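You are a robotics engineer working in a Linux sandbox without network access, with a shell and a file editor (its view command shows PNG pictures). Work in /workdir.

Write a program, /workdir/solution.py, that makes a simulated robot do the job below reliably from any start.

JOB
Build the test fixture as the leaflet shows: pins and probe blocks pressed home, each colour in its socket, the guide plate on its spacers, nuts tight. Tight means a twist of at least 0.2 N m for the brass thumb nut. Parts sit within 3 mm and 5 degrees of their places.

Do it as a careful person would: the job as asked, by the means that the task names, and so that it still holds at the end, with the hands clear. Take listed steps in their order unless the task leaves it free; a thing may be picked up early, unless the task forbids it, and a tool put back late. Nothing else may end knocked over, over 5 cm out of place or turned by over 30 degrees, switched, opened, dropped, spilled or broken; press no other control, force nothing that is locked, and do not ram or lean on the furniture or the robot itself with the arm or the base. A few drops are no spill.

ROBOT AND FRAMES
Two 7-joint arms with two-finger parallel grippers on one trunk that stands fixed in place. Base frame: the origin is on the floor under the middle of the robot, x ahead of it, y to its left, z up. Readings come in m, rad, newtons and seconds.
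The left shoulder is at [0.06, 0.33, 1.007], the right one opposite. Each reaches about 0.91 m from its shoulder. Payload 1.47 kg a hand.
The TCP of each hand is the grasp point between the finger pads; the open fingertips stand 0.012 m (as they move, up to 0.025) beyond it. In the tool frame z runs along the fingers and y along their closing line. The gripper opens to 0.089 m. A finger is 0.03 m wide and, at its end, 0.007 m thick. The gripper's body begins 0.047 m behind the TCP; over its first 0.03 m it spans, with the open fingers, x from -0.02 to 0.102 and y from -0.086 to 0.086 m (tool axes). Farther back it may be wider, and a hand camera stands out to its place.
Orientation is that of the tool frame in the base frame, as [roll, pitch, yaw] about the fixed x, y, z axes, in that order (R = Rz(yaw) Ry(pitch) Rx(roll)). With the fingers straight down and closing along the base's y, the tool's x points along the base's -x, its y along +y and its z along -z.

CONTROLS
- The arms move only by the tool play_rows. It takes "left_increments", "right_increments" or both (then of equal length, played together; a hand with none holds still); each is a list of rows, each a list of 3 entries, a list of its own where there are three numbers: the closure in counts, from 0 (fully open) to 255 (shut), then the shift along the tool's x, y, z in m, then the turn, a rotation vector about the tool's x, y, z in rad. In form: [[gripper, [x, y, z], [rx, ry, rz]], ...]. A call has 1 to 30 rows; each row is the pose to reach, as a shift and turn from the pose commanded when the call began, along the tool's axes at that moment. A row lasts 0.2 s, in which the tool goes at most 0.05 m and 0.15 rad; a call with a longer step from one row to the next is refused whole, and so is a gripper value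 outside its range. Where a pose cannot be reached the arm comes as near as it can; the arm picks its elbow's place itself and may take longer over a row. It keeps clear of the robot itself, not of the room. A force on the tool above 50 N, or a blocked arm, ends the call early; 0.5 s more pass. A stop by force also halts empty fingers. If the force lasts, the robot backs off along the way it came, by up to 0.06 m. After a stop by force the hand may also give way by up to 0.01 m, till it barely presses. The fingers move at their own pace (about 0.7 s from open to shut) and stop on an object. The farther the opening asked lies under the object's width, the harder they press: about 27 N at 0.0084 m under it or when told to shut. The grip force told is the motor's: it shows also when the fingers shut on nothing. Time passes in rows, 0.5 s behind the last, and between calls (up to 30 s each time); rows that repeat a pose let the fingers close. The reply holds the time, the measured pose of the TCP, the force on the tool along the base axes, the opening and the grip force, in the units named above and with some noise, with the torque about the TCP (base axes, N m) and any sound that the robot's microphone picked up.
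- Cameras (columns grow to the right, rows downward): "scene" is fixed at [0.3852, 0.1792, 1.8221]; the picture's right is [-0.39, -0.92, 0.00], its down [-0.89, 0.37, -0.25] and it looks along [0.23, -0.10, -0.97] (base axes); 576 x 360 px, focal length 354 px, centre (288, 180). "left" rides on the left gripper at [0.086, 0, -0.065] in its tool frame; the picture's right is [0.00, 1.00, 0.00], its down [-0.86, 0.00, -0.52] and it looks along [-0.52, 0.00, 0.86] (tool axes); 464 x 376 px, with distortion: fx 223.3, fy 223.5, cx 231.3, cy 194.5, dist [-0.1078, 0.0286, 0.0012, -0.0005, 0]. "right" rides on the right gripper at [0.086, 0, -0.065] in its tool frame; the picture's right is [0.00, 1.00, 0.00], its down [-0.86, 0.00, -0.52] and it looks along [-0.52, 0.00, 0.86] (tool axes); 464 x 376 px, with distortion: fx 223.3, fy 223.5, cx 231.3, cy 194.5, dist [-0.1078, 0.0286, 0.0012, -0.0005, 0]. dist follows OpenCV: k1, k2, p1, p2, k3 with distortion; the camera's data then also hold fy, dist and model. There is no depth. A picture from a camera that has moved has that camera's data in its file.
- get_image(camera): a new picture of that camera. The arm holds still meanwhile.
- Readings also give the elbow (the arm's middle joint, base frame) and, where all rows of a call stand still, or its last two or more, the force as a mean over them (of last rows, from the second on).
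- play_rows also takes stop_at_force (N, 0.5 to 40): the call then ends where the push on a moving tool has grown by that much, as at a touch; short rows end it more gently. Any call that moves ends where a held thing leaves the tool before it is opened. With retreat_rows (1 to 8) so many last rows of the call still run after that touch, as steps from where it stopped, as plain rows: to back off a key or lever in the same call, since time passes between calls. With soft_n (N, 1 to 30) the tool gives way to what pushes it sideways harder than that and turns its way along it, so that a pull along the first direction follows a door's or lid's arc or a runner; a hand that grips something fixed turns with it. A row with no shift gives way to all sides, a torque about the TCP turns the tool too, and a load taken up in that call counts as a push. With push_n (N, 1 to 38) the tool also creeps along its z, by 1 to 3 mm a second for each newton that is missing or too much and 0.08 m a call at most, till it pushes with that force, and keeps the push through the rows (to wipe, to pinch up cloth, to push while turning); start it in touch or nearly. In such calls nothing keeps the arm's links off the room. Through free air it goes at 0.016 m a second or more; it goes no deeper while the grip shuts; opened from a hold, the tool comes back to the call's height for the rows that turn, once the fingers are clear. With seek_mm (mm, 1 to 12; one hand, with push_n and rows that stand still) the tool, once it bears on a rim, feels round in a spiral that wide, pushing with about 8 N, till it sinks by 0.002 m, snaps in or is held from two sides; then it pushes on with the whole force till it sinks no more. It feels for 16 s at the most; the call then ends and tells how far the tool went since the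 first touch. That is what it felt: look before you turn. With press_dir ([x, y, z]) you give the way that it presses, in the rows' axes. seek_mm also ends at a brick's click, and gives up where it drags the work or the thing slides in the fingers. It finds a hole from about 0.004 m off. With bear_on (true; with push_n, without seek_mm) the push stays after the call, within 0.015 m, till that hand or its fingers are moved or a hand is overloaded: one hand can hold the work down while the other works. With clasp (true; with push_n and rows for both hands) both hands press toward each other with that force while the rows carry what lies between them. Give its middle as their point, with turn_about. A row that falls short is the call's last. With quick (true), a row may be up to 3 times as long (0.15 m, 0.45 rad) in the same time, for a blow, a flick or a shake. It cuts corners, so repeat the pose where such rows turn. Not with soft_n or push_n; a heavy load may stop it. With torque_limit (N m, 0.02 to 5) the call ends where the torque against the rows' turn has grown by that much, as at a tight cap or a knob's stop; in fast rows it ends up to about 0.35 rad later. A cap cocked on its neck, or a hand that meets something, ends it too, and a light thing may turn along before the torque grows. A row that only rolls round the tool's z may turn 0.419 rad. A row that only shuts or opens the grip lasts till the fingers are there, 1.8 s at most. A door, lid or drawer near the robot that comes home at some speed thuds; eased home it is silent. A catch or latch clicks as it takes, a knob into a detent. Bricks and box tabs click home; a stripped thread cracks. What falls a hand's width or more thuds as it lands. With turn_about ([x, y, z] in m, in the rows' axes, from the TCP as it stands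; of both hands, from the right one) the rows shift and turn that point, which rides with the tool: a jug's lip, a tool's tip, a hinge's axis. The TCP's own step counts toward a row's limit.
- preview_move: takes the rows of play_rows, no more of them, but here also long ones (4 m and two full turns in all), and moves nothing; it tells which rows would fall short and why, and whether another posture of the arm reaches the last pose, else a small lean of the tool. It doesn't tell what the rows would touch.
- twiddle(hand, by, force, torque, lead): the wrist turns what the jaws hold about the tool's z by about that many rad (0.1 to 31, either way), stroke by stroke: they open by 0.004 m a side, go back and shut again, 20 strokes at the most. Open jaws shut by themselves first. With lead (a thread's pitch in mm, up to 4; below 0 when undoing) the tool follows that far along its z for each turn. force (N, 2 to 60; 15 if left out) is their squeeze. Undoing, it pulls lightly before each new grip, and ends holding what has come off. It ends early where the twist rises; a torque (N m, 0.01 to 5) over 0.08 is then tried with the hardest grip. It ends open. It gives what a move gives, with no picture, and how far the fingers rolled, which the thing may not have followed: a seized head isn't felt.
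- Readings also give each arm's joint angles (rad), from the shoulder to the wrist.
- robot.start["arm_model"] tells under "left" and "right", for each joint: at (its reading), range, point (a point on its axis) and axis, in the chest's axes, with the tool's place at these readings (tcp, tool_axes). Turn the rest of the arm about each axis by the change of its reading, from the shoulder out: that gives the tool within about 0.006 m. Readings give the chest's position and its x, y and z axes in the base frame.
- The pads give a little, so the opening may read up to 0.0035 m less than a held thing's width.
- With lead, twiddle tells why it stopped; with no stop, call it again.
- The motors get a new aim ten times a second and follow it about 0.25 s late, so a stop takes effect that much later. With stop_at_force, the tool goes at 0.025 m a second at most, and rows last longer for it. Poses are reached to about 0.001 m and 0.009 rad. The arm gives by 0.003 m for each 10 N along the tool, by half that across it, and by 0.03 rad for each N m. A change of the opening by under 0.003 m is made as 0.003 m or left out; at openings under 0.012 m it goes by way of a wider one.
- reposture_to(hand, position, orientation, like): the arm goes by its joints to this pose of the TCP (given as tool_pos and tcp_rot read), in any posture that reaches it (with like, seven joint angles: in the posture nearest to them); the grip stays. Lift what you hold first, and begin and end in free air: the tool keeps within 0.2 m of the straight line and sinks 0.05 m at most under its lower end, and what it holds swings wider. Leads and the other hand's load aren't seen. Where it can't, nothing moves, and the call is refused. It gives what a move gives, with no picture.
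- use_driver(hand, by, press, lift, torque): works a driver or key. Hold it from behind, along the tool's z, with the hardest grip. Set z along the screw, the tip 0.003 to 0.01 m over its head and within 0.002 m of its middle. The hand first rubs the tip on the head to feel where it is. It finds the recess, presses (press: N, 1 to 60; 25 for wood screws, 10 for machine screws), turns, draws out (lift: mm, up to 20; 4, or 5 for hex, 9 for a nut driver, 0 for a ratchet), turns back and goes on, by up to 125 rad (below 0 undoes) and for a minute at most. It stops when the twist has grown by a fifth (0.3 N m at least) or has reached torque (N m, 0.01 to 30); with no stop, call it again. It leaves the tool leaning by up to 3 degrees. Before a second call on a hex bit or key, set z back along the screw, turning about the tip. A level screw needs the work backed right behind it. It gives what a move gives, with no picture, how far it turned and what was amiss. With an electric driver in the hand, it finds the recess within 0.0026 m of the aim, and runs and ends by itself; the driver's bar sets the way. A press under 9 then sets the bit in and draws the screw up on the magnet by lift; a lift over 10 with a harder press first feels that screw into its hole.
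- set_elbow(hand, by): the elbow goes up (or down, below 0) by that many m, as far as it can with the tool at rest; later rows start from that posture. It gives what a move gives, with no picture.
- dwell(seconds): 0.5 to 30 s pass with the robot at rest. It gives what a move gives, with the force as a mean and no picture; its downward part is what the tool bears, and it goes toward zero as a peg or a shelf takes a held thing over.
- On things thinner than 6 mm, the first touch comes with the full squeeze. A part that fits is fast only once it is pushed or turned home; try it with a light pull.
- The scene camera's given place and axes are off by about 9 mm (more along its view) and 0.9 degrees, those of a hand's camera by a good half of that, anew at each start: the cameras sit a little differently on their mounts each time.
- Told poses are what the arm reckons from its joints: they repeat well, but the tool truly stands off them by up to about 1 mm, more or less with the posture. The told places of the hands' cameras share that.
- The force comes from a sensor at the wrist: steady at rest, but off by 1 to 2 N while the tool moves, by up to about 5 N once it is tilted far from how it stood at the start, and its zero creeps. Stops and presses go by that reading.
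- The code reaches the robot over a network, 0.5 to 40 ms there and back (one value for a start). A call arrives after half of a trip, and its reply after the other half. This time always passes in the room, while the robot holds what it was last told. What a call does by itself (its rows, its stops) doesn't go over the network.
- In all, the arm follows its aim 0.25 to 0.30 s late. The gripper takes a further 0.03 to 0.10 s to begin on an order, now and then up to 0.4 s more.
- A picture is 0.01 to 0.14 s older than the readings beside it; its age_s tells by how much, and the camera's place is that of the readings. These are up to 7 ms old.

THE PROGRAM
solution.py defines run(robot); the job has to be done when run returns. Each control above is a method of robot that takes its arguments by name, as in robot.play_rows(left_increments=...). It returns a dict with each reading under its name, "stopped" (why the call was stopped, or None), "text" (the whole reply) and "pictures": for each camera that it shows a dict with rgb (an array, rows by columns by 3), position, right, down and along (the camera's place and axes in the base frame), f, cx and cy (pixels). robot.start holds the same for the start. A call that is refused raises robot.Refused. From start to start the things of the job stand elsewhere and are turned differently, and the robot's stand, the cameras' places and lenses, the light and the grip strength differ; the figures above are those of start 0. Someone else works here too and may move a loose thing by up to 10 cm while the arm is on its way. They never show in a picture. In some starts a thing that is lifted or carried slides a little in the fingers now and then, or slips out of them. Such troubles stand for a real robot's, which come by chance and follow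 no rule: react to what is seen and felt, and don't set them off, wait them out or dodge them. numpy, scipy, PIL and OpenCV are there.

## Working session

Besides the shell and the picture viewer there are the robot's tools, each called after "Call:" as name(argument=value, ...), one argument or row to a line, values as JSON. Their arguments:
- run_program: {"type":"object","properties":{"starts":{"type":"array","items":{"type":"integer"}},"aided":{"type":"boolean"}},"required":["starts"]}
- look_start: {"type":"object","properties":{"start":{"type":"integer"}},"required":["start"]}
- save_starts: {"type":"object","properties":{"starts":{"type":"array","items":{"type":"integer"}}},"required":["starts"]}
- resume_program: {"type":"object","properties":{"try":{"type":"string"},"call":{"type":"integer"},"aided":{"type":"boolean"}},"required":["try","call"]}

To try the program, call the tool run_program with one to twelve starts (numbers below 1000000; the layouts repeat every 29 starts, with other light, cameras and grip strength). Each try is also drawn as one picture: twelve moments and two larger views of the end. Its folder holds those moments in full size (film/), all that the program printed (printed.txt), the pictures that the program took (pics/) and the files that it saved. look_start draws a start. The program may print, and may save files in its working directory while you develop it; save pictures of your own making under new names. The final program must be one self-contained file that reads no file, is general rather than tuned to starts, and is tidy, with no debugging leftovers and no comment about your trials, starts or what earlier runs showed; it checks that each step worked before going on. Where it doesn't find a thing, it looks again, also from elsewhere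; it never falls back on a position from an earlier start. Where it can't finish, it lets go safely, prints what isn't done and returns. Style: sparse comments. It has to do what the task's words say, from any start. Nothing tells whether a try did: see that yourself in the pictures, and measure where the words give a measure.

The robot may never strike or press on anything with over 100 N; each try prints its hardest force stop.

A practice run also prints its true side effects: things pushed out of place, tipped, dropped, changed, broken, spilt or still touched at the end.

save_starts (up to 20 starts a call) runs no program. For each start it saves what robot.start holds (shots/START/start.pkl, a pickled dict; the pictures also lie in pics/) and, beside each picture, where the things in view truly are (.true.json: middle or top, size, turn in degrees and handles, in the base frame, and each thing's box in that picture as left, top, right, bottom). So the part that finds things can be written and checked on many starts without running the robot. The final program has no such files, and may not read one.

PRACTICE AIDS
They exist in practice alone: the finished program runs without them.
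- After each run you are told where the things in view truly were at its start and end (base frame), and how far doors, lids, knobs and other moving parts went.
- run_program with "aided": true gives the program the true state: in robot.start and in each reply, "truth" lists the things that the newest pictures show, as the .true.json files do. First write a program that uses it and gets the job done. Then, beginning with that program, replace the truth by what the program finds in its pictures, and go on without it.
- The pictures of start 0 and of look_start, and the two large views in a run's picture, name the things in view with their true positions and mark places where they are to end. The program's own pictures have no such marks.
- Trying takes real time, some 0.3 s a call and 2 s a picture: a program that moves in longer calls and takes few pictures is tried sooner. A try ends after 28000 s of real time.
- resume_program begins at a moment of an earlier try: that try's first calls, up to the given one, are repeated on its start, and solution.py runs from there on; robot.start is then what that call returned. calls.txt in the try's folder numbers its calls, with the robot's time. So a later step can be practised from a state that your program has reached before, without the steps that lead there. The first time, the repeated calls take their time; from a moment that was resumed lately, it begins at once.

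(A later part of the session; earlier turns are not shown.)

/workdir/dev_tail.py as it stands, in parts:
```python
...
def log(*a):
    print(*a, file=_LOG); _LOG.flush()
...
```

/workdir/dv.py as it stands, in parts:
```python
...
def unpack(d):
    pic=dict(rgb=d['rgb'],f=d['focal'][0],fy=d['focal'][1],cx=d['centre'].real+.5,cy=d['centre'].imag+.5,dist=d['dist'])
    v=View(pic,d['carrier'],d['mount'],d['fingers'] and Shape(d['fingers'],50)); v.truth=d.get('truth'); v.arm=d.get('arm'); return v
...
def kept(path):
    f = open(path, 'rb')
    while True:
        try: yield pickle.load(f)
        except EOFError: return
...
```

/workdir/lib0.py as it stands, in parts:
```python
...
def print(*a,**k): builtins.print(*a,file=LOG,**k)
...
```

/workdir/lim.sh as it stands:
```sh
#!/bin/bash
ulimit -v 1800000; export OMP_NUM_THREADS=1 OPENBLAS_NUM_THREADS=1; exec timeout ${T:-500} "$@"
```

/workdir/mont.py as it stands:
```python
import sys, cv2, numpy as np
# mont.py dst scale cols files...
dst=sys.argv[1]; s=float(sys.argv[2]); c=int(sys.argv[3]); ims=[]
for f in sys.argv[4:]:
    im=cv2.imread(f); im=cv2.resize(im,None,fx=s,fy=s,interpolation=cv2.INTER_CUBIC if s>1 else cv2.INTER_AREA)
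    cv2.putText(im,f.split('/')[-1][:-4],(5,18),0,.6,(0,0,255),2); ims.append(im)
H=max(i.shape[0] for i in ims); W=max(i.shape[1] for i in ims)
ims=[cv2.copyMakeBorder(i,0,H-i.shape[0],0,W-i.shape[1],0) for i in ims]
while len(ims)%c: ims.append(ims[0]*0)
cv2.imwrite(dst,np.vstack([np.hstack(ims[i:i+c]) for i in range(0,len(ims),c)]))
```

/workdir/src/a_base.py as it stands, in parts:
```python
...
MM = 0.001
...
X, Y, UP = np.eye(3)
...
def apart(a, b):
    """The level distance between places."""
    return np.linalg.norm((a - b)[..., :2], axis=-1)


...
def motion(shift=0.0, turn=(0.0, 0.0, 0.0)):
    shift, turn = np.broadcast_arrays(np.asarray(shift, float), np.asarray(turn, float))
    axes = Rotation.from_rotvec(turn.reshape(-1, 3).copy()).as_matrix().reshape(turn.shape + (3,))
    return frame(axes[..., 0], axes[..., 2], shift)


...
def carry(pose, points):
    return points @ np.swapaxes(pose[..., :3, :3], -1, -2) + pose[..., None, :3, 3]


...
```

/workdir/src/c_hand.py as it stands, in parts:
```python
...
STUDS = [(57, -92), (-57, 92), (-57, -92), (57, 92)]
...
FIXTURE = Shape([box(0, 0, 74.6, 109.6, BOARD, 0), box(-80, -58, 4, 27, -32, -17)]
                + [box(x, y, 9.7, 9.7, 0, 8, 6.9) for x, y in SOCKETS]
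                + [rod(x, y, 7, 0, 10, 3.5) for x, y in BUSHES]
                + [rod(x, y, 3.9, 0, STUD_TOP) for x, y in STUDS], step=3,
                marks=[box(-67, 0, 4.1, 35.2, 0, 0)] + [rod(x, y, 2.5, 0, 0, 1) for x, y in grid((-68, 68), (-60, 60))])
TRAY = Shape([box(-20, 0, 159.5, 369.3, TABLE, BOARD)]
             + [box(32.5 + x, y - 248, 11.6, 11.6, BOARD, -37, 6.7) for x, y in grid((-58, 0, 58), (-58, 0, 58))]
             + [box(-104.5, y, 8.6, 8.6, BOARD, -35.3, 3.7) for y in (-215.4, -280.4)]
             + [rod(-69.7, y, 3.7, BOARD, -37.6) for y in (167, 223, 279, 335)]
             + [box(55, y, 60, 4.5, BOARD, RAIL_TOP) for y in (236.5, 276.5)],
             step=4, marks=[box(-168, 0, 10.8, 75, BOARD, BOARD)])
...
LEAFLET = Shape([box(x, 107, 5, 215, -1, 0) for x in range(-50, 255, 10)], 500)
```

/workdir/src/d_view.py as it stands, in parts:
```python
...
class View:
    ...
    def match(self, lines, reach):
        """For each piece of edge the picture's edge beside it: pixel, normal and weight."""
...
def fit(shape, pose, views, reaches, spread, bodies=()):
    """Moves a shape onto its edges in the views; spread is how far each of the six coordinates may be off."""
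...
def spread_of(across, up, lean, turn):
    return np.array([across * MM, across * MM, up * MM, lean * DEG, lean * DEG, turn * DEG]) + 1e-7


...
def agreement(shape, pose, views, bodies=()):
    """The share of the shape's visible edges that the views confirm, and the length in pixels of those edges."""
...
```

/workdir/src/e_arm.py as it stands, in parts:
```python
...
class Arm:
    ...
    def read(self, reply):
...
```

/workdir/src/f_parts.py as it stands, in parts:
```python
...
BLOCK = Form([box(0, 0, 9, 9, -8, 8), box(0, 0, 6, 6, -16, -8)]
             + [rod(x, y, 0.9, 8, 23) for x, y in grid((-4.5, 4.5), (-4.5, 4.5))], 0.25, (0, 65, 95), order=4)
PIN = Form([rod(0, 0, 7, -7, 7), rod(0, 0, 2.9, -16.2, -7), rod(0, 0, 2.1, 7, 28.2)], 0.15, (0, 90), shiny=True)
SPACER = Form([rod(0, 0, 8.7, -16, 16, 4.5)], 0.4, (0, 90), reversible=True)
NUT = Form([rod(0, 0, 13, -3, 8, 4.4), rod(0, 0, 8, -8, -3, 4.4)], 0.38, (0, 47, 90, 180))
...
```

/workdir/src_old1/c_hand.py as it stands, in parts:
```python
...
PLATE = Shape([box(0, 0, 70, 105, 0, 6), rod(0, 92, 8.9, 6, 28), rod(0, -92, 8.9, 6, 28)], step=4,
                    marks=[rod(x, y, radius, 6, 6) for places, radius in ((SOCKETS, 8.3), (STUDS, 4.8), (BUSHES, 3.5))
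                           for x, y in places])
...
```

```bash
cd /workdir && sed -n 1108,1320p runs/043_start138/log.txt | grep -v "pic \|truth\|^  #\|spot" | cut -c1-140; echo ......; sed -n 1108,1170p runs/043_start138/log.txt | grep "^  #" | grep -v pic | sed 's/ q=\[[^]]*\]//; s/press_dir=\[[^]]*\] //; s/stopped in row.*hand): //' | cut -c1-160 | tail -22
```

```text
== 15 call 727 t=1089 real=2038
   plate [ 56.4 255.8 -33.9] [ -0.1   0.1 179.9] 0.87 2707
>> plan plate [ 56. 256. -34.] lG0.8[a0 x4 d-8]
   confirm plate [-0.8 -0.2  0.1] [-0.2  0.   0.1] 0.79
   approach off [ 0.1 -0.6 -0.1]
   in hand [ 0.6  0.3 -0.2] [ 0.8 -0.   0.2] 0.72
   fixture [ 1.2  0.1 -0. ] [0.   0.   0.01] 0.78 605
   lowered 14.2 [-0.5 -0.1]
   pressed 0.7 [0.2 1.2] 0
   confirm plate [1.5 3.  0.3] [-0.5 -0.3  2.6] 0.17
   plate [ 2.9  4.6 32.1] [0.  0.1 2. ] 0.78 2828
>> plan plate [ 3.  5. 32.] lG0.2[a0 x4 d-8]
   confirm plate [ 0.  -0.2  0.1] [-0.2  0.  -0. ] 0.71
   approach off [-0.3  0.4 -0.1]
   in hand [2.9 0.6 0. ] [-0.8 -0.3  1.6] 0.3
   fixture [ 2.7 -0.4 -0. ] [0.   0.   1.12] 0.63 604
   lowered 20.6 [0.5 2.1]
   pressed 0.3 [-1.5  3.7] 0
   confirm plate [2.2 3.8 0.1] [-0.2  0.1  2.2] 0.72
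>> plan plate [ 2.  4. 32.] lG0.1[a0 x4 d-8]
   confirm plate [ 0.4 -0.2  0.3] [-0.3  0.1  2.4] 0.71
   approach off [ 0.1  0.1 -0.4]
   in hand [ 0.9  0.5 -0.1] [ 1.2 -0.8  2.4] 0.55
   fixture [ 2.9 -0.2  0. ] [0.   0.   1.03] 0.6 619
   lowered 21.9 [ 0.3 -1. ]
   pressed 1.5 [1.1 4.1] 0
   confirm plate [ 3.8  4.2 -0. ] [-0.4  0.1  2.3] 0.71
>> plan plate [ 4.  4. 32.] lG0.1[a0 x4 d-8]
   confirm plate [-0.3 -0.1  0. ] [-0.4  0.1  2.2] 0.73
   approach off [ 0.6 -0.1 -0.1]
   in hand [ 0.5  1.  -0.1] [ 0.9 -0.9  1.9] 0.57
   fixture [ 2.8 -0.2  0. ] [-0.    0.    0.93] 0.61 616
   lowered 21.4 [ 0.3 -0.3]
   pressed 1.5 [-0.4  3.7] 0
   confirm plate [2.4 3.  0.3] [-0.2 -0.1  2.1] 0.73
>> plan plate [ 2.  3. 32.] lG0.1[a0 x4 d-8]
   confirm plate [-0.5  0.3  0. ] [-0.1  0.2  1.9] 0.73
   approach off [-0.5 -0.3 -0.1]
   in hand [ 0.4  0.3 -0.3] [ 0.7 -0.1  1.7] 0.74
   fixture [ 3.  -0.6  0. ] [-0.    0.    1.13] 0.61 613
   lowered 20.8 [-0.5  0.4]
   pressed 1.0 [-0.4  4.7] 0
   confirm plate [ 3.   4.2 -0.1] [-0.3 -0.1  2.5] 0.71
>> plan plate [ 3.  4. 32.] lG0.1[a0 x4 d-8]
   confirm plate [ 0.   0.1 -0. ] [-0.5 -0.   2.6] 0.71
   approach off [ 0.6 -0.1 -1. ]
   in hand [ 0.8  0.7 -0.1] [ 1.2 -0.8  2.3] 0.55
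   fixture [ 2.7 -0.1 -0. ] [-0.    0.    0.92] 0.62 620
   lowered 21.8 [ 0.6 -0.3]
   pressed 16.2 [-0.3  4.6] 0
   revised 4.7 [ 0.5944 -0.1196  0.8357]
   in hand [ 0.9 -0.   0.1] [-0.9  1.3  1.5] 0.45
   fixture [ 2.2  0.4 -0. ] [-0.    0.    0.63] 0.52 639
   lowered 20.0 [ 0.9 -0.8]
   pressed -0.7 [-0.9  5. ] 0
   confirm plate [ 3.8  4.7 -0. ] [-0.4 -0.   2.2] 0.7
......
  #754 t=1124 l play 2 stop_at_force=4 p=[0.5904, -0.0276, 0.8821] op=0.0179 F=[-0.6, 1.3, -0.5] the force on the tool changed by as much as was asked; the comm
  #755 t=1142 l play 3 push_n=8 seek_mm=3 p=[0.5911, -0.0263, 0.8686] op=0.0179 F=[-2.2, -9.5, 5.0]  
  #756 t=1144 l play 1 p=[0.5908, -0.0262, 0.8687] op=0.0255 F=[-0.3, -0.6, 0.5]  
  #757 t=1145 l play 3 p=[0.5909, -0.0273, 0.9047] op=0.0283 F=[2.9, -16.2, -6.5]  
  #758 t=1146 l play 1 p=[0.5908, -0.0273, 0.9049] op=0.0283 F=[3.0, -16.2, -6.5]  
  #759 t=1148 l play 2 p=[0.5898, -0.026, 0.9126] op=0.0283 F=[1.1, -16.5, -6.8]  
  #760 t=1148 l play 1 p=[0.5898, -0.0259, 0.9126] op=0.0283 F=[1.1, -16.4, -6.8]  
  #761 t=1149 l play 2 p=[0.5899, -0.0259, 0.9131] op=0.0283 F=[-0.9, -16.6, -7.0]  
  #762 t=1150 l play 1 p=[0.59, -0.0259, 0.913] op=0.0283 F=[-0.9, -16.5, -7.1]  
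  #763 t=1151 l play 2 p=[0.593, -0.0241, 0.9149] op=0.0281 F=[-0.4, -13.6, -5.5]  
  #764 t=1152 l play 1 p=[0.593, -0.0241, 0.915] op=0.0281 F=[-0.3, -13.6, -5.5]  
  #765 t=1153 l play 2 p=[0.5926, -0.0239, 0.9139] op=0.0276 F=[2.3, -12.9, -4.8]  
  #766 t=1153 l play 1 p=[0.5922, -0.0238, 0.914] op=0.0276 F=[1.2, -12.1, -4.5]  
  #768 t=1155 l play 5 p=[0.6014, -0.0769, 1.0257] op=0.0889 F=[-0.5, -0.6, 0.1]  
  #769 t=1156 l play 1 p=[0.6012, -0.0768, 1.0255] op=0.0889 F=[-0.4, -0.1, 0.4]  
  #770 t=1157 l play 2 p=[0.5977, -0.0844, 1.0233] op=0.0889 F=[-0.6, -0.3, 0.7]  
  #771 t=1158 l play 1 p=[0.5976, -0.0843, 1.0234] op=0.0889 F=[-0.6, -0.3, 0.7]  
  #773 t=1160 l play 7 p=[0.5203, -0.1623, 1.0055] op=0.0889 F=[-0.2, -0.3, 0.4]  
  #774 t=1161 l play 1 p=[0.5202, -0.1623, 1.0053] op=0.0889 F=[-0.2, -0.2, 0.5]  
  #775 t=1162 l play 2 p=[0.5182, -0.1626, 1.0064] op=0.0889 F=[-0.5, -0.2, 0.4]  
  #776 t=1162 l play 1 p=[0.5183, -0.1626, 1.0064] op=0.0889 F=[-0.4, 0.0, 0.4]  
  #778 t=1165 l play 7 p=[0.5896, -0.0231, 0.9152] op=0.0296 F=[-0.3, -0.2, 0.6]  
```

```bash
cd /workdir && grep -n "def find_plate" -A32 src/g_survey.py; cat pic.py
```

```text
97:def find_plate(views, kit):
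98-    for view in views:
99-        for patch in green_patches(view, kit, RAIL_TOP + 6):
100-            guesses = [locate(PLATE.shape, shifted(patch, -6 * MM * UP), view, 15, 4)]
101-            guesses += [fit_rim(guess, views) for guess in turned(patch, (0, 90))]
102-            poses = [fit(PLATE.shape, guess, views, (4, 3, 2, 1), spread_of(2, 3, 1.5, 1)) for guess in guesses]
103-            pose = max(poses, key=lambda pose: agreement(PLATE.shape, pose, views))
104-            share, length = agreement(PLATE.shape, pose, views)
105-            log('   plate', ((pose - kit)[:3, 3] * 1e3).round(1), (twist(pose) / DEG).round(1), round(share, 2), round(length))
106-            if share > PLATE.enough and length > 400:
107-                return Part('plate', pose, share)
108-    return None
109-
110-
111-def read_leaflet(view, kit):
112-    """The pose of the leaflet's drawing from above, and the colour that it shows for each socket."""
113-    dots = np.c_[SOCKETS, np.zeros(9)][:, None] * PANEL_SCALE * MM + level_shifts(1.2, 1.2)
114-    for patch in green_patches(view, kit, TABLE + PANEL_HEIGHT):
115-        guesses = turned(motion(patch[:3, 3], -LEAFLET_LEAN * Y), range(-48, 49, 6))
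116-        pose = fit(PANEL, slide(PANEL, guesses, view, level_shifts(16, 2)), [view], (4, 2, 1), spread_of(5, 1, 0.3, 5))
117-        if view.shows(carry(pose, PANEL.corners[0])).all() and agreement(PANEL, pose, [view])[0] > 0.45:
118-            tones = hues(sample(view.rgb, view.project(carry(pose, dots))).mean(1))
119-            names = [max(tones, key=lambda name: tones[name][k]) for k in range(9)]
120-            if all(names.count(name) == 3 for name in COLOURS):
121-                return pose, names
122-    return None
123-
124-
125-def find_clutter(views, kit, leaflet):
126-    """Assumed heights of whatever large things hide the table from all views, and the cells that are clear."""
127-    corner = kit[:3, 3] + [*Terrain.CORNER, TABLE * MM]
128-    bare = np.zeros([round(side * MM / CELL) for side in Terrain.SIZE], np.uint8)
129-    for view in views:
import sys,re,glob,subprocess
run,scale,cols,*calls=sys.argv[1:]
ns=[int(m) for m in re.findall(r'#(\d+) pic',open(f'runs/{run}/log.txt').read())]
fs=sorted((f for f in glob.glob(f'runs/{run}/pics/*.png') if not f.split('/')[-1].startswith('000')),key=lambda f:int(f.split('/')[-1].split('_')[0]))
print(len(ns),len(fs))
sel=[fs[len(fs)-len(ns)+ns.index(int(c))] for c in calls]; print(sel)
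subprocess.run(['python3','mont.py','v/a.png',scale,cols]+sel)
```

```bash
cd /workdir && sed -n 1118,1150p runs/043_start138/log.txt | grep "^  #" | sed 's/press_dir=\[[^]]*\] //; s/stopped in row.*hand): //' | cut -c1-170 | tail -14; grep -n "^ *75[4-8]\|call 75[4-8]" runs/043_start138/calls.txt | cut -c1-600 | head; python3 pic.py 043_start138 1.3 3 751 767 772
```

```text
  #748 t=1117 l play 1 p=[0.6463, 0.2274, 0.8029] op=0.0179 F=[-0.3, -0.4, 0.8] q=[-0.1, 0.6, 0.4, 1.7, -0.3, 0.9, 0.4]  
  #749 t=1118 l play 2 p=[0.6455, 0.2281, 0.8277] op=0.0179 F=[-0.2, -0.6, -2.5] q=[-0.1, 0.6, 0.4, 1.7, -0.3, 0.9, 0.3]  
  #750 t=1121 l play 11 p=[0.5905, -0.0278, 0.901] op=0.0179 F=[-0.6, -0.5, -2.2] q=[0.3, 0.7, 0.4, 1.3, -0.3, 1.2, 0.7]  
  #751 t=1121 l play 1 p=[0.5904, -0.0276, 0.9011] op=0.0179 F=[-0.6, -0.4, -2.4] q=[0.3, 0.7, 0.4, 1.3, -0.3, 1.2, 0.7]  
  #752 pic left
  #753 t=1122 l play 1 p=[0.5904, -0.027, 0.8925] op=0.0179 F=[-0.3, -0.7, -2.0] q=[0.3, 0.7, 0.4, 1.3, -0.3, 1.2, 0.7]  
  #754 t=1124 l play 2 stop_at_force=4 p=[0.5904, -0.0276, 0.8821] op=0.0179 F=[-0.6, 1.3, -0.5] q=[0.3, 0.7, 0.4, 1.4, -0.3, 1.1, 0.7] the force on the tool changed by a
  #755 t=1142 l play 3 push_n=8 seek_mm=3 p=[0.5911, -0.0263, 0.8686] op=0.0179 F=[-2.2, -9.5, 5.0] q=[0.3, 0.7, 0.4, 1.4, -0.3, 1.1, 0.7]  
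  #756 t=1144 l play 1 p=[0.5908, -0.0262, 0.8687] op=0.0255 F=[-0.3, -0.6, 0.5] q=[0.3, 0.7, 0.4, 1.4, -0.3, 1.1, 0.7]  
  #757 t=1145 l play 3 p=[0.5909, -0.0273, 0.9047] op=0.0283 F=[2.9, -16.2, -6.5] q=[0.3, 0.7, 0.4, 1.3, -0.3, 1.2, 0.7]  
  #758 t=1146 l play 1 p=[0.5908, -0.0273, 0.9049] op=0.0283 F=[3.0, -16.2, -6.5] q=[0.3, 0.7, 0.4, 1.3, -0.3, 1.2, 0.7]  
  #759 t=1148 l play 2 p=[0.5898, -0.026, 0.9126] op=0.0283 F=[1.1, -16.5, -6.8] q=[0.3, 0.7, 0.4, 1.3, -0.3, 1.2, 0.7]  
  #760 t=1148 l play 1 p=[0.5898, -0.0259, 0.9126] op=0.0283 F=[1.1, -16.4, -6.8] q=[0.3, 0.7, 0.4, 1.3, -0.3, 1.2, 0.7]  
  #761 t=1149 l play 2 p=[0.5899, -0.0259, 0.9131] op=0.0283 F=[-0.9, -16.6, -7.0] q=[0.3, 0.7, 0.4, 1.3, -0.2, 1.2, 0.7]  
754:754 1123.9 s play_rows
755:755 1142.0 s play_rows
756:756 1144.2 s play_rows
757:757 1145.3 s play_rows
758:758 1146.1 s play_rows
457 457Traceback (most recent call last):
  File "/workdir/pic.py", line 6, in <module>
    sel=[fs[len(fs)-len(ns)+ns.index(int(c))] for c in calls]; print(sel)
                            ~~~~~~~~^^^^^^^^
ValueError: 751 is not in list
```

```bash
cd /workdir && python3 pic.py 043_start138 1.3 3 752 767 772
```

```text
457 457
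['runs/043_start138/pics/807_left.png', 'runs/043_start138/pics/822_left.png', 'runs/043_start138/pics/827_left.png']
```

View /workdir/v/a.png

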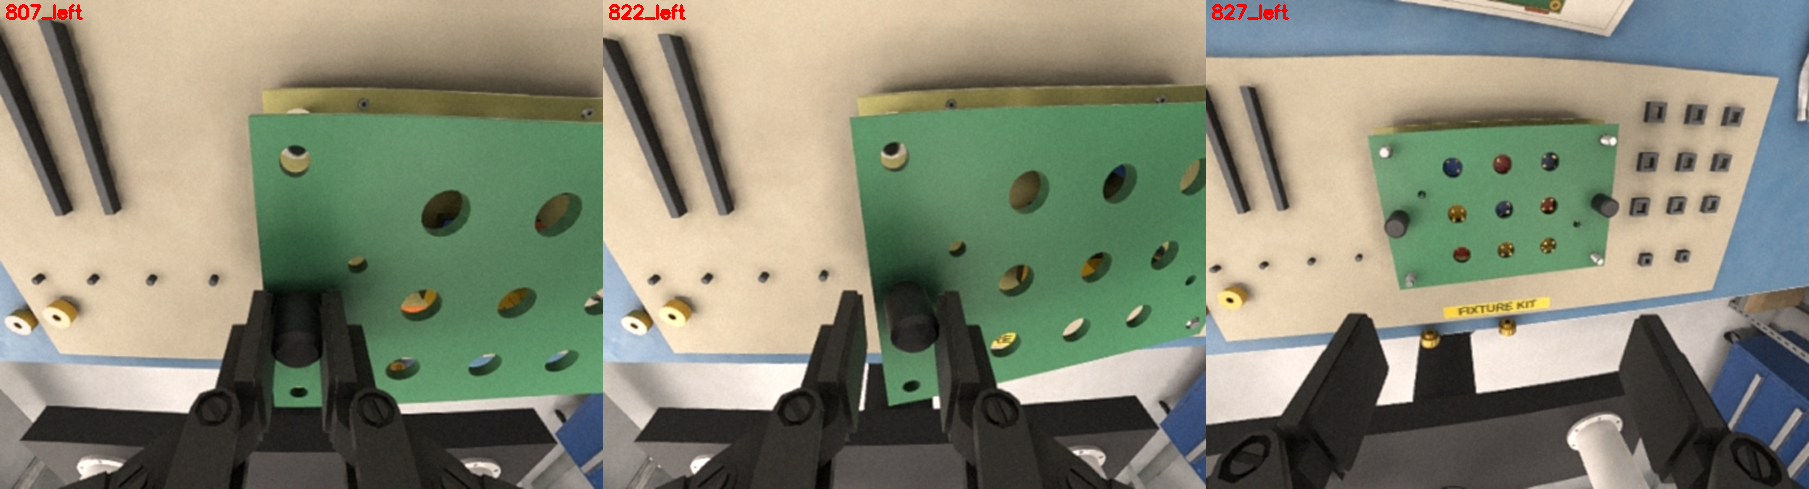

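```bash
cd /workdir && cat > n8.py <<'E'
import re,glob,numpy as np,collections
T=collections.defaultdict(list); trig=[]; P=[]; S=[]
for d in sorted(glob.glob('runs/03[79]_start*')+glob.glob('runs/04[1-9]_start*')):
    L=open(d+'/log.txt').read().split('\n'); cur='';pl=[]; step=0
    for i,l in enumerate(L):
        if l.startswith('== '): step=int(l.split()[1])
        if l.startswith('>> plan'): cur=l.split('[')[0].split()[-1]
        m=re.match(r'\s+lowered (\S+)',l)
        if m: lo=float(m.group(1))
        m=re.match(r'\s+pressed (\S+)',l)
        if m and cur=='plate' and len(pl)<2: pl.append(f'{lo}>{m.group(1)}')
        if m and cur=='spacer': S.append(lo)
        if 'seek_mm' in l:
            F=eval(re.search(r'F=(\[.*?\])',l).group(1)); T[cur].append(('stopped' in l,np.hypot(*F[:2]),lo))
        m=re.match(r'\s+fixture \[(.*?)\] \[(.*?)\] (\S+) (\d+)',l)
        if m and d[5:] not in('043_start138','041_start104'):
            s=np.array(m.group(1).split(),float); r=float(m.group(2).split()[2]); sh=float(m.group(3)); n=int(m.group(4)); mv=np.hypot(*s[:2])+abs(r)*1.88
            if 400<n<800 and sh>.5: trig.append((round(mv,1),d[5:],step,sh,n))
    P.append(pl[0] if pl else '')
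print(P)
for k,v in T.items():
    v=np.array(v,float); print(k,len(v),'timeouts',int((v[:,0]==0).sum()),'lateral',np.round(v[v[:,0]==0,1]).astype(int).tolist()[:30],'ok lat max',np.round(np.sort(v[v[:,0]==1,1])[-4:],1))
print(len(trig),np.percentile([t[0] for t in trig],[50,90,99]),sorted(trig)[-8:])
print(np.sort(S).round().astype(int).tolist())
E
python3 n8.py; sed -n '/^== 20 /,$p' runs/043_start128/log.txt | grep -v "pic \|set_" | sed 's/ q=\[[^]]*\]//; s/stopped in row.*hand): //; s/p=\[[^]]*\]//' | cut -c1-190 | head -44
```

```text
['', '', '1.3>1.3', '0.6>0.6', '', '0.1>0.1', '3.2>2.8', '0.4>0.4', '0.9>0.9', '6.1>0.8', '6.7>0.6', '0.1>0.1', '0.9>0.9', '20.7>0.9', '6.1>0.7', '1.5>1.5', '0.9>0.9', '0.3>0.3', '0.1>0.1', '1.2>1.2', '1.0>1.0', '0.4>0.4', '-0.2>-0.2', '1.1>1.1', '2.0>2.0', '1.0>1.0', '1.1>1.1', '1.2>1.2', '5.1>1.0', '14.2>0.7', '0.3>0.3', '5.4>0.6', '1.7>1.7', '1.0>1.0', '0.8>0.8', '-0.5>-0.5']
block 309 timeouts 2 lateral [12, 7] ok lat max [2.  2.  2.6 2.7]
nut 72 timeouts 36 lateral [1, 3, 3, 8, 1, 2, 0, 3, 10, 14, 0, 1, 2, 1, 1, 1, 1, 3, 3, 3, 1, 2, 2, 1, 3, 2, 2, 2, 4, 3] ok lat max [1.6 1.6 2.  2.4]
spacer 13 timeouts 0 lateral [] ok lat max [1.4 1.4 1.4 1.9]
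plate 41 timeouts 14 lateral [5, 10, 1, 2, 3, 2, 2, 2, 2, 1, 1, 2, 3, 1] ok lat max [2.1 2.2 2.6 4.3]
247 [ 0.9    2.14  16.708] [(np.float64(16.0), '039_start102', 19, 0.55, 520), (np.float64(16.0), '039_start102', 19, 0.76, 588), (np.float64(16.1), '039_start102', 4, 0.79, 731), (np.float64(16.5), '039_start102', 4, 0.52, 780), (np.float64(16.6), '039_start102', 15, 0.75, 592), (np.float64(16.8), '039_start102', 4, 0.57, 451), (np.float64(17.2), '039_start102', 20, 0.55, 501), (np.float64(17.5), '039_start102', 0, 0.68, 445)]
[-2, -1, -1, -1, -1, -1, -1, -1, -1, -1, -1, -1, -1, 0, 0, 0, 0, 0, 0, 0, 0, 0, 0, 0, 0, 0, 0, 0, 0, 0, 0, 0, 0, 0, 0, 0, 0, 0, 0, 0, 0, 0, 0, 0, 0, 0, 0, 0, 0, 0, 0, 0, 0, 0, 0, 0, 0, 0, 0, 0, 0, 0, 0, 0, 0, 0, 0, 0, 0, 0, 0, 0, 0, 0, 0, 0, 0, 0, 0, 0, 0, 0, 0, 0, 0, 0, 0, 0, 0, 0, 0, 0, 0, 0, 0, 0, 0, 0, 0, 1, 1, 1, 1, 1, 1, 1, 1, 1, 1, 1, 1, 1, 1, 1, 16, 17, 18, 18, 38, 48, 48, 48, 50, 50, 50, 50, 50, 51, 51, 51, 51, 52]
== 20 call 1138 t=1985 real=3238
>> stance right [0.   3.4  8.64]
  #1139 t=1989 l play 18  op=0.034 F=[-0.1, 0.4, -1.0]  
  #1140 t=1996 r play 29  op=0.034 F=[-0.6, -0.2, -0.1]  
  #1141 t=1997 r play 1  op=0.034 F=[-0.6, -0.3, -0.4]  
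   fixture [0. 0. 0.] [ 0.    0.   -0.22] 0.0 0
  #1143 t=1998 r play 2  op=0.034 F=[-0.4, -0.2, -0.5]  
  #1144 t=1999 r play 2 stop_at_force=6  op=0.034 F=[-0.5, -0.1, -0.6]  
  #1145 t=2001 r play 5  op=0.026 F=[-0.3, 0.3, -0.6]  
  #1146 t=2002 r play 14 torque_limit=0.13  op=0.026 F=[-0.2, 0.3, -0.6] the torque grew by the amount asked; the commanded pose is now the measured one 
  #1147 t=2008 r twid by=0.6 lead=1.25 torque=0.32  op=0.0388 F=[-0.5, -0.1, -0.5]  
  #1148 t=2011 r play 10  op=0.026 F=[-1.6, -0.8, 0.7]  
  #1149 t=2012 r play 14 torque_limit=0.13  op=0.026 F=[-0.7, 0.1, -0.5] the torque grew by the amount asked; the commanded pose is now the measured one 
  #1150 t=2018 r twid by=0.6 lead=1.25 torque=0.3  op=0.0388 F=[-0.2, -0.6, -0.4]  
  #1151 t=2021 r play 10  op=0.026 F=[-1.8, -0.5, 0.3]  
  #1152 t=2022 r play 14 torque_limit=0.13  op=0.026 F=[-0.4, 0.5, -0.5] the torque grew by the amount asked; the commanded pose is now the measured one 
  #1153 t=2028 r twid by=0.6 lead=1.25 torque=0.28  op=0.0388 F=[-0.8, 0.1, -0.6]  
  #1154 t=2031 r play 10  op=0.026 F=[-0.3, 0.5, -0.4]  
  #1155 t=2032 r play 14 torque_limit=0.13  op=0.0257 F=[0.5, 0.2, -0.6] the torque grew by the amount asked; the commanded pose is now the measured one 
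  #1156 t=2038 r twid by=0.6 lead=1.25 torque=0.26  op=0.0388 F=[-0.4, -0.5, -0.4]  
  #1157 t=2041 r play 10  op=0.0257 F=[-0.2, -0.5, -0.4]  
  #1158 t=2041 r play 14 torque_limit=0.13  op=0.026 F=[-0.8, -0.1, -0.5] the torque grew by the amount asked; the commanded pose is now the measured one 
  #1159 t=2048 r twid by=0.6 lead=1.25 torque=0.25  op=0.0388 F=[-0.4, -0.1, -0.6]  
  #1160 t=2050 r play 10  op=0.0257 F=[-0.2, -0.5, -0.3]  
  #1161 t=2051 r play 14 torque_limit=0.13  op=0.0257 F=[-0.4, 0.2, -0.5] the torque grew by the amount asked; the commanded pose is now the measured one 
  #1162 t=2057 r twid by=0.6 lead=1.25 torque=0.25  op=0.0388 F=[-0.7, -0.3, -0.5]  
  #1163 t=2060 r play 10  op=0.0257 F=[-2.0, -2.1, -0.5]  
  #1164 t=2061 r play 14 torque_limit=0.13  op=0.026 F=[-1.4, -1.0, -0.3] the torque grew by the amount asked; the commanded pose is now the measured one 
  #1165 t=2067 r twid by=0.6 lead=1.25 torque=0.25  op=0.0388 F=[-0.4, -0.2, -0.2]  
  #1166 t=2070 r play 10  op=0.0257 F=[0.7, -0.3, 1.0]  
  #1167 t=2071 r play 14 torque_limit=0.13  op=0.0257 F=[-1.7, 0.2, -0.4] the torque grew by the amount asked; the commanded pose is now the measured one 
  #1168 t=2077 r twid by=0.6 lead=1.25 torque=0.25  op=0.0393 F=[-0.8, -0.5, -0.3]  
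  #1169 t=2080 r play 10  op=0.0257 F=[-0.5, 0.0, 0.0]  
  #1170 t=2081 r play 14 torque_limit=0.13  op=0.0257 F=[-0.7, -0.3, 0.0] the torque grew by the amount asked; the commanded pose is now the measured one 
  #1171 t=2087 r twid by=0.6 lead=1.25 torque=0.25  op=0.0381 F=[-0.5, -0.4, -0.3]  
  #1172 t=2090 r play 10  op=0.0257 F=[-1.0, -1.8, 0.2]  
  #1173 t=2091 r play 14 torque_limit=0.13  op=0.0257 F=[-1.0, -0.9, -0.4] the torque grew by the amount asked; the commanded pose is now the measured one 
  #1174 t=2097 r twid by=0.6 lead=1.25 torque=0.25  op=0.0381 F=[-0.8, -0.5, -0.5]  
  #1175 t=2100 r play 10  op=0.0257 F=[0.3, 1.0, -0.3]  
  #1176 t=2101 r play 14 torque_limit=0.13  op=0.0257 F=[-0.9, 0.4, -0.4] the torque grew by the amount asked; the commanded pose is now the measured one 
  #1177 t=2107 r twid by=0.6 lead=1.25 torque=0.25  op=0.0381 F=[-0.7, -0.5, -0.3]  
  #1178 t=2110 r play 10  op=0.0257 F=[-0.7, 1.0, 0.0]  
  #1179 t=2110 r play 14 torque_limit=0.13  op=0.0257 F=[-0.1, 1.3, -0.5] the torque grew by the amount asked; the commanded pose is now the measured one 
  #1180 t=2116 r twid by=0.6 lead=1.25 torque=0.25  op=0.0388 F=[-0.2, -0.6, -0.4]  
```

```bash
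cd /workdir && cat > n9.py <<'E'
import re,glob
for d in sorted(glob.glob('runs/04[1-9]_start*')):
    if d.endswith(('138','_start99')): continue
    out=[];op=0
    for l in open(d+'/log.txt'):
        if l.startswith('>> stance'): out.append(' |'+l.split('[')[1].split()[0].rstrip('.')+':')
        m=re.search(r'op=(\S+)',l)
        if 'torque_limit' in l: op=float(m.group(1))*1e3
        if ' twid ' in l:
            t=re.search(r'torque=(\S+)',l).group(1); out.append((f'{t[2:]:0<2}' if 'rose to the torque' in l else 'x' if l.split('q=')[1].split(']')[1].strip()=='' else '?')+('' if 'rose to the torque' not in l else f'({op:.1f})'))
    print(d[5:],''.join(out)[:200])
E
python3 n9.py; grep -h " twid " runs/04[1-3]_start*/log.txt | sed 's/.*q=\[[^]]*\]//' | sed 's/[0-9]\+\(\.[0-9]\+\)\?/N/g' | sort | uniq -c | sort -rn | head; grep -h " twid " runs/043_start128/log.txt | sed 's/p=\[[^]]*\]//; s/F=\[[^]]*\]//' | cut -c1-150 | sed -n '1,3p;8,11p'; grep -B1 " twid " runs/043_start128/log.txt | grep torque_l | sed 's/p=\[[^]]*\]//; s/F=\[[^]]*\]//' | cut -c1-130 | sed -n '1,3p;8,11p'
```

```text
041_start104  |0:32(24.9) |0:x30(24.9) |0:32(24.9)
041_start107  |12:32(24.8) |0:32(24.8) |0:32(24.8)
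041_start110  |0:32(24.8) |0:32(25.8) |0:x30(25.5) |0:32(24.8) |0:xxxx25(24.8) |0:32(24.8) |0:xxxx25(24.8) |0:32(24.8)
041_start114  |0:32(24.9) |0:32(25.5) |0:x30(24.9) |24:32(24.9) |0:32(24.9) |0:32(25.2) |0:32(25.2) |24:32(24.9)
041_start89  |18:xxxxxx25(25.4) |0:32(26.5) |0:32(25.0) |12:32(25.0) |18:32(25.4) |0:32(26.5) |0:32(25.0) |12:32(26.5)
042_start120  |0:32(26.0) |0:x30(26.4) |0:32(24.8) |0:32(24.8) |0:32(25.6) |0:x30(26.4) |0:32(25.2) |0:xx28(25.6)
042_start121  |0:32(25.9) |0:32(24.8) |0:32(24.8) |0:32(26.2) |0:32(25.2) |0:32(25.2) |0:32(24.8) |0:32(26.2)
042_start122  |0:32(24.8) |0:32(26.2) |0:32(24.8) |6:x30(24.8) |0:32(24.8) |0:32(25.5) |0:32(26.2) |6:32(24.8)
042_start125  |0:32(26.0) |0:32(26.5) |0:x30(25.6) |0:32(26.5) |0:32(24.8) |0:32(25.2) |0:32(24.8) |0:32(24.8)
042_start133  |0:32(24.8) |0:x30(25.2) |0:32(24.8) |0:32(24.8) |0:32(24.8) |0:32(25.6) |0:32(24.8) |0:32(24.8)
042_start136  |12:32(24.9) |0:32(24.9) |0:32(24.9) |18:32(24.9) |12:32(26.4) |0:32(24.9) |0:32(24.9) |18:32(24.9)
043_start126  |0:32(24.8) |0:32(24.8) |0:32(26.5) |0:32(26.5) |0:32(24.8) |0:x30(26.0) |0:32(25.6) |0:32(24.8)
043_start128  |0:32(24.8) |0:32(26.4) |0:32(24.8) |6:32(24.8) |0:xxxxxxxxxxxxxxxxx25(25.2) |0:32(25.7) |0:xxxxxxx25(26.0) |6:x30(24.8)
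043_start130  |0:32(25.1) |0:32(25.1) |0:32(26.4) |0:32(24.8) |0:xxxx25(25.7) |0:32(25.1) |0:32(25.1) |0:xxxxxx25(25.7)
043_start132  |0:32(24.8) |0:32(24.8) |0:32(26.0) |6:xxxx25(26.0) |0:x30(25.5) |0:xxxxxxxx25(25.5) |0:32(26.0) |6:xxx26(26.7)
043_start135  |0:32(24.8) |0:32(24.8) |0:32(26.4) |0:x30(26.8) |0:xxx26(25.6) |0:32(24.8) |0:32(24.8) |0:32(26.8)
043_start139  |0:32(25.2) |0:32(24.8) |0:32(24.8) |0:32(24.8) |0:xxxxxxxxx25(25.2) |0:32(25.2) |0:xxxxx25(25.2) |0:32(26.9)
043_start140  |0:32(25.7) |0:32(24.8) |0:32(24.8) |6:x30(24.8) |0:32(26.5) |0:32(25.9) |0:32(25.7) |6:32(24.8)
043_start141  |0:32(24.8) |0:x30(26.0) |0:32(26.4) |24:32(26.4) |0:32(26.0) |0:32(25.2) |0:32(25.6) |24:32(24.8)
043_start142  |0:32(26.4) |0:32(25.7) |0:32(24.8) |0:32(24.8) |0:32(24.8) |0:32(25.7) |0:32(25.1) |0:32(24.8)
043_start143  |0:32(24.9) |0:32(26.4) |0:32(24.9) |24:32(24.9) |0:32(24.9) |0:32(24.9) |0:32(24.9) |24:32(24.9)
043_start144  |0:32(26.4) |0:x30(25.2) |0:32(25.2) |0:32(24.8) |0:32(24.8) |0:xx28(26.8) |0:32(24.8) |0:32(25.2)
    169  the twist at the wrist rose to the torque asked for 
    108   
  #976 t=1548 r twid by=0.6 lead=1.25 torque=0.32  op=0.0376  q=[0.4, 0.8, -0.2, 1.2, 0.1, 1.2, -1.3] the twist at the wrist rose to the torque asked 
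  #1024 t=1662 r twid by=0.6 lead=1.25 torque=0.32  op=0.0396  q=[0.7, 0.7, -0.1, 1.4, 0.1, 1.1, -0.7] the twist at the wrist rose to the torque asked
  #1072 t=1779 r twid by=0.6 lead=1.25 torque=0.32  op=0.0376  q=[0.4, 0.4, -0.2, 1.8, 0.1, 0.9, -0.4] the twist at the wrist rose to the torque asked
  #1156 t=2038 r twid by=0.6 lead=1.25 torque=0.26  op=0.0388  q=[0.1, 0.8, 0.3, 1.2, -0.2, 1.2, -1.9]  
  #1159 t=2048 r twid by=0.6 lead=1.25 torque=0.25  op=0.0388  q=[0.1, 0.8, 0.3, 1.2, -0.2, 1.2, -1.9]  
  #1162 t=2057 r twid by=0.6 lead=1.25 torque=0.25  op=0.0388  q=[0.1, 0.8, 0.3, 1.2, -0.2, 1.2, -1.9]  
  #1165 t=2067 r twid by=0.6 lead=1.25 torque=0.25  op=0.0388  q=[0.1, 0.8, 0.3, 1.2, -0.2, 1.2, -1.9]  
  #975 t=1537 r play 14 torque_limit=0.13  op=0.0248  q=[0.4, 0.8, -0.2, 1.2, 0.1, 1.2, -1.4] stopped in row 5 (right hand): the t
  #1023 t=1650 r play 14 torque_limit=0.13  op=0.0264  q=[0.6, 0.7, -0.0, 1.4, 0.0, 1.1, -1.3] stopped in row 6 (right hand): the 
  #1071 t=1768 r play 13 torque_limit=0.13  op=0.0248  q=[0.4, 0.4, -0.1, 1.8, 0.1, 0.9, -0.5] stopped in row 7 (right hand): the 
  #1155 t=2032 r play 14 torque_limit=0.13  op=0.0257  q=[0.0, 0.8, 0.4, 1.2, -0.3, 1.2, -2.5] stopped in row 2 (right hand): the 
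  #1158 t=2041 r play 14 torque_limit=0.13  op=0.026  q=[0.0, 0.8, 0.4, 1.2, -0.3, 1.2, -2.5] stopped in row 2 (right hand): the t
  #1161 t=2051 r play 14 torque_limit=0.13  op=0.0257  q=[0.0, 0.8, 0.4, 1.2, -0.3, 1.2, -2.5] stopped in row 2 (right hand): the 
  #1164 t=2061 r play 14 torque_limit=0.13  op=0.026  q=[0.0, 0.8, 0.4, 1.2, -0.3, 1.2, -2.5] stopped in row 2 (right hand): the t
```

```bash
cd /workdir && cp -r src src_bak_043 && grep -n "STUDS\b" src/c_hand.py src/g_survey.py src/b_shape.py | head -3; grep -n "def locate" -A10 src/g_survey.py; cat > n10.py <<'E'
from dv import *
B=dict(FIXTURE=FIXTURE,TRAY=TRAY,LEAFLET=LEAFLET); B.update({n+'.shape':globals()[n].shape for n in 'PLATE PIN BLOCK NUT SPACER'.split()})
studs=np.c_[STUDS,np.zeros(4)]*MM
for d in sorted(glob.glob('runs/04[23]_start*')):
    out=[]
    for k in kept(d+'/kept.pkl'):
        if k['name']=='nut' and k['tag']=='confirm':
            bodies=[(B[n],p) for n,p in k['bodies']]; fx=bodies[0][1]
            if k['pose'][2,3]<fx[2,3]+.04: continue
            v=unpack(k['view']); known=fx@motion(32*MM*UP); bodies.append((NUT.shape,k['pose']))
            seen=fit(PLATE.shape,known,[v],(6,4,2,1),spread_of(2,.4,0,.7),bodies); sh,ln=agreement(PLATE.shape,seen,[v],bodies)
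            out.append(f'{apart(carry(seen,studs),carry(known,studs)).max()*1e3:.1f}/{sh:.2f}/{ln:.0f}')
            if len(out)>=(12 if d.endswith('138') else 4): break
    print(d[5:],' '.join(out))
E
T=500 ./lim.sh python3 n10.py
```

```text
src/c_hand.py:46:STUDS = [(57, -92), (-57, 92), (-57, -92), (57, 92)]
src/c_hand.py:52:                + [rod(x, y, 3.9, 0, STUD_TOP) for x, y in STUDS], step=3,
28:def locate(shape, guess, view, search, turn=0, step=2.5):
29-    """Where the view shows a shape that is within so many mm and degrees of the guess."""
30-    shifts = level_shifts(search, step, np.linspace(-1, 1, 7) * min(search, 15))
31-    found = slide(shape, turned(guess, np.arange(-turn, turn + 1, 2)), view, shifts)
32-    return fit(shape, found, [view], (5, 4, 3, 2), spread_of(3, 5, 1, 2))
33-
34-
35-def calibrate(views, bodies, mount, spread):
36-    """The mount of the camera that took the views and the poses of the bodies in them, adjusted together."""
37-    values = np.zeros((1 + len(bodies)) * 6)
38-    spread = np.r_[spread_of(6, 8, 0.7, 0.7), np.tile(spread, len(bodies))]
042_start120 0.8/0.79/786 0.8/0.75/1639 1.5/0.84/1204 0.6/0.84/1386
042_start121 0.7/0.84/443 0.7/0.70/985 1.3/0.78/1406 1.1/0.73/1049
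042_start122 1.0/0.81/1034 1.2/0.73/1300 1.5/0.89/1550 0.6/0.87/1534
042_start125 0.5/0.82/989 1.3/0.77/993 1.3/0.82/1400 1.0/0.82/1450
042_start133 1.1/0.75/1185 1.1/0.86/1190 2.2/0.79/1111 1.6/0.71/1119
042_start136 1.3/0.67/1358 0.8/0.83/1692 1.3/0.76/931 1.0/0.84/1629
043_start126 1.0/0.79/1441 1.0/0.84/1102 0.8/0.87/1162 0.4/0.87/1475
043_start128 0.9/0.86/583 0.1/0.60/1037 0.5/0.73/1095 1.4/0.77/1414
043_start130 1.5/0.81/1401 0.8/0.84/912 1.0/0.89/1313 0.7/0.84/1389
043_start132 1.7/0.79/622 0.6/0.74/925 1.2/0.80/1421 1.2/0.77/883
043_start135 0.8/0.80/1405 1.0/0.83/1223 0.9/0.81/1404 0.8/0.81/1402
043_start138 5.3/0.73/900 4.6/0.75/1090 5.2/0.39/1367 2.2/0.01/713 1.5/-0.04/876 1.1/-0.02/498 4.8/0.28/466 2.9/0.14/1114 1.9/-0.03/1047 3.9/0.08/1222 0.7/-0.03/1197 3.4/0.10/1257
043_start139 0.9/0.86/1432 0.7/0.73/82 1.1/0.85/1561 1.2/0.87/1161
043_start140 0.7/0.81/1358 0.5/0.85/1644 0.9/0.85/1457 0.7/0.87/1389
043_start141 0.7/0.75/791 0.7/0.78/1776 1.3/0.86/1429 1.5/0.74/1417
043_start142 0.5/0.74/1096 0.8/0.73/1250 1.3/0.87/1271 0.8/0.84/688
043_start143 0.3/0.76/1329 1.1/0.77/1054 2.0/0.85/1204 0.8/0.81/884
043_start144 1.2/0.77/305 1.6/0.79/1217 1.8/0.84/1595 0.9/0.83/1456
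```

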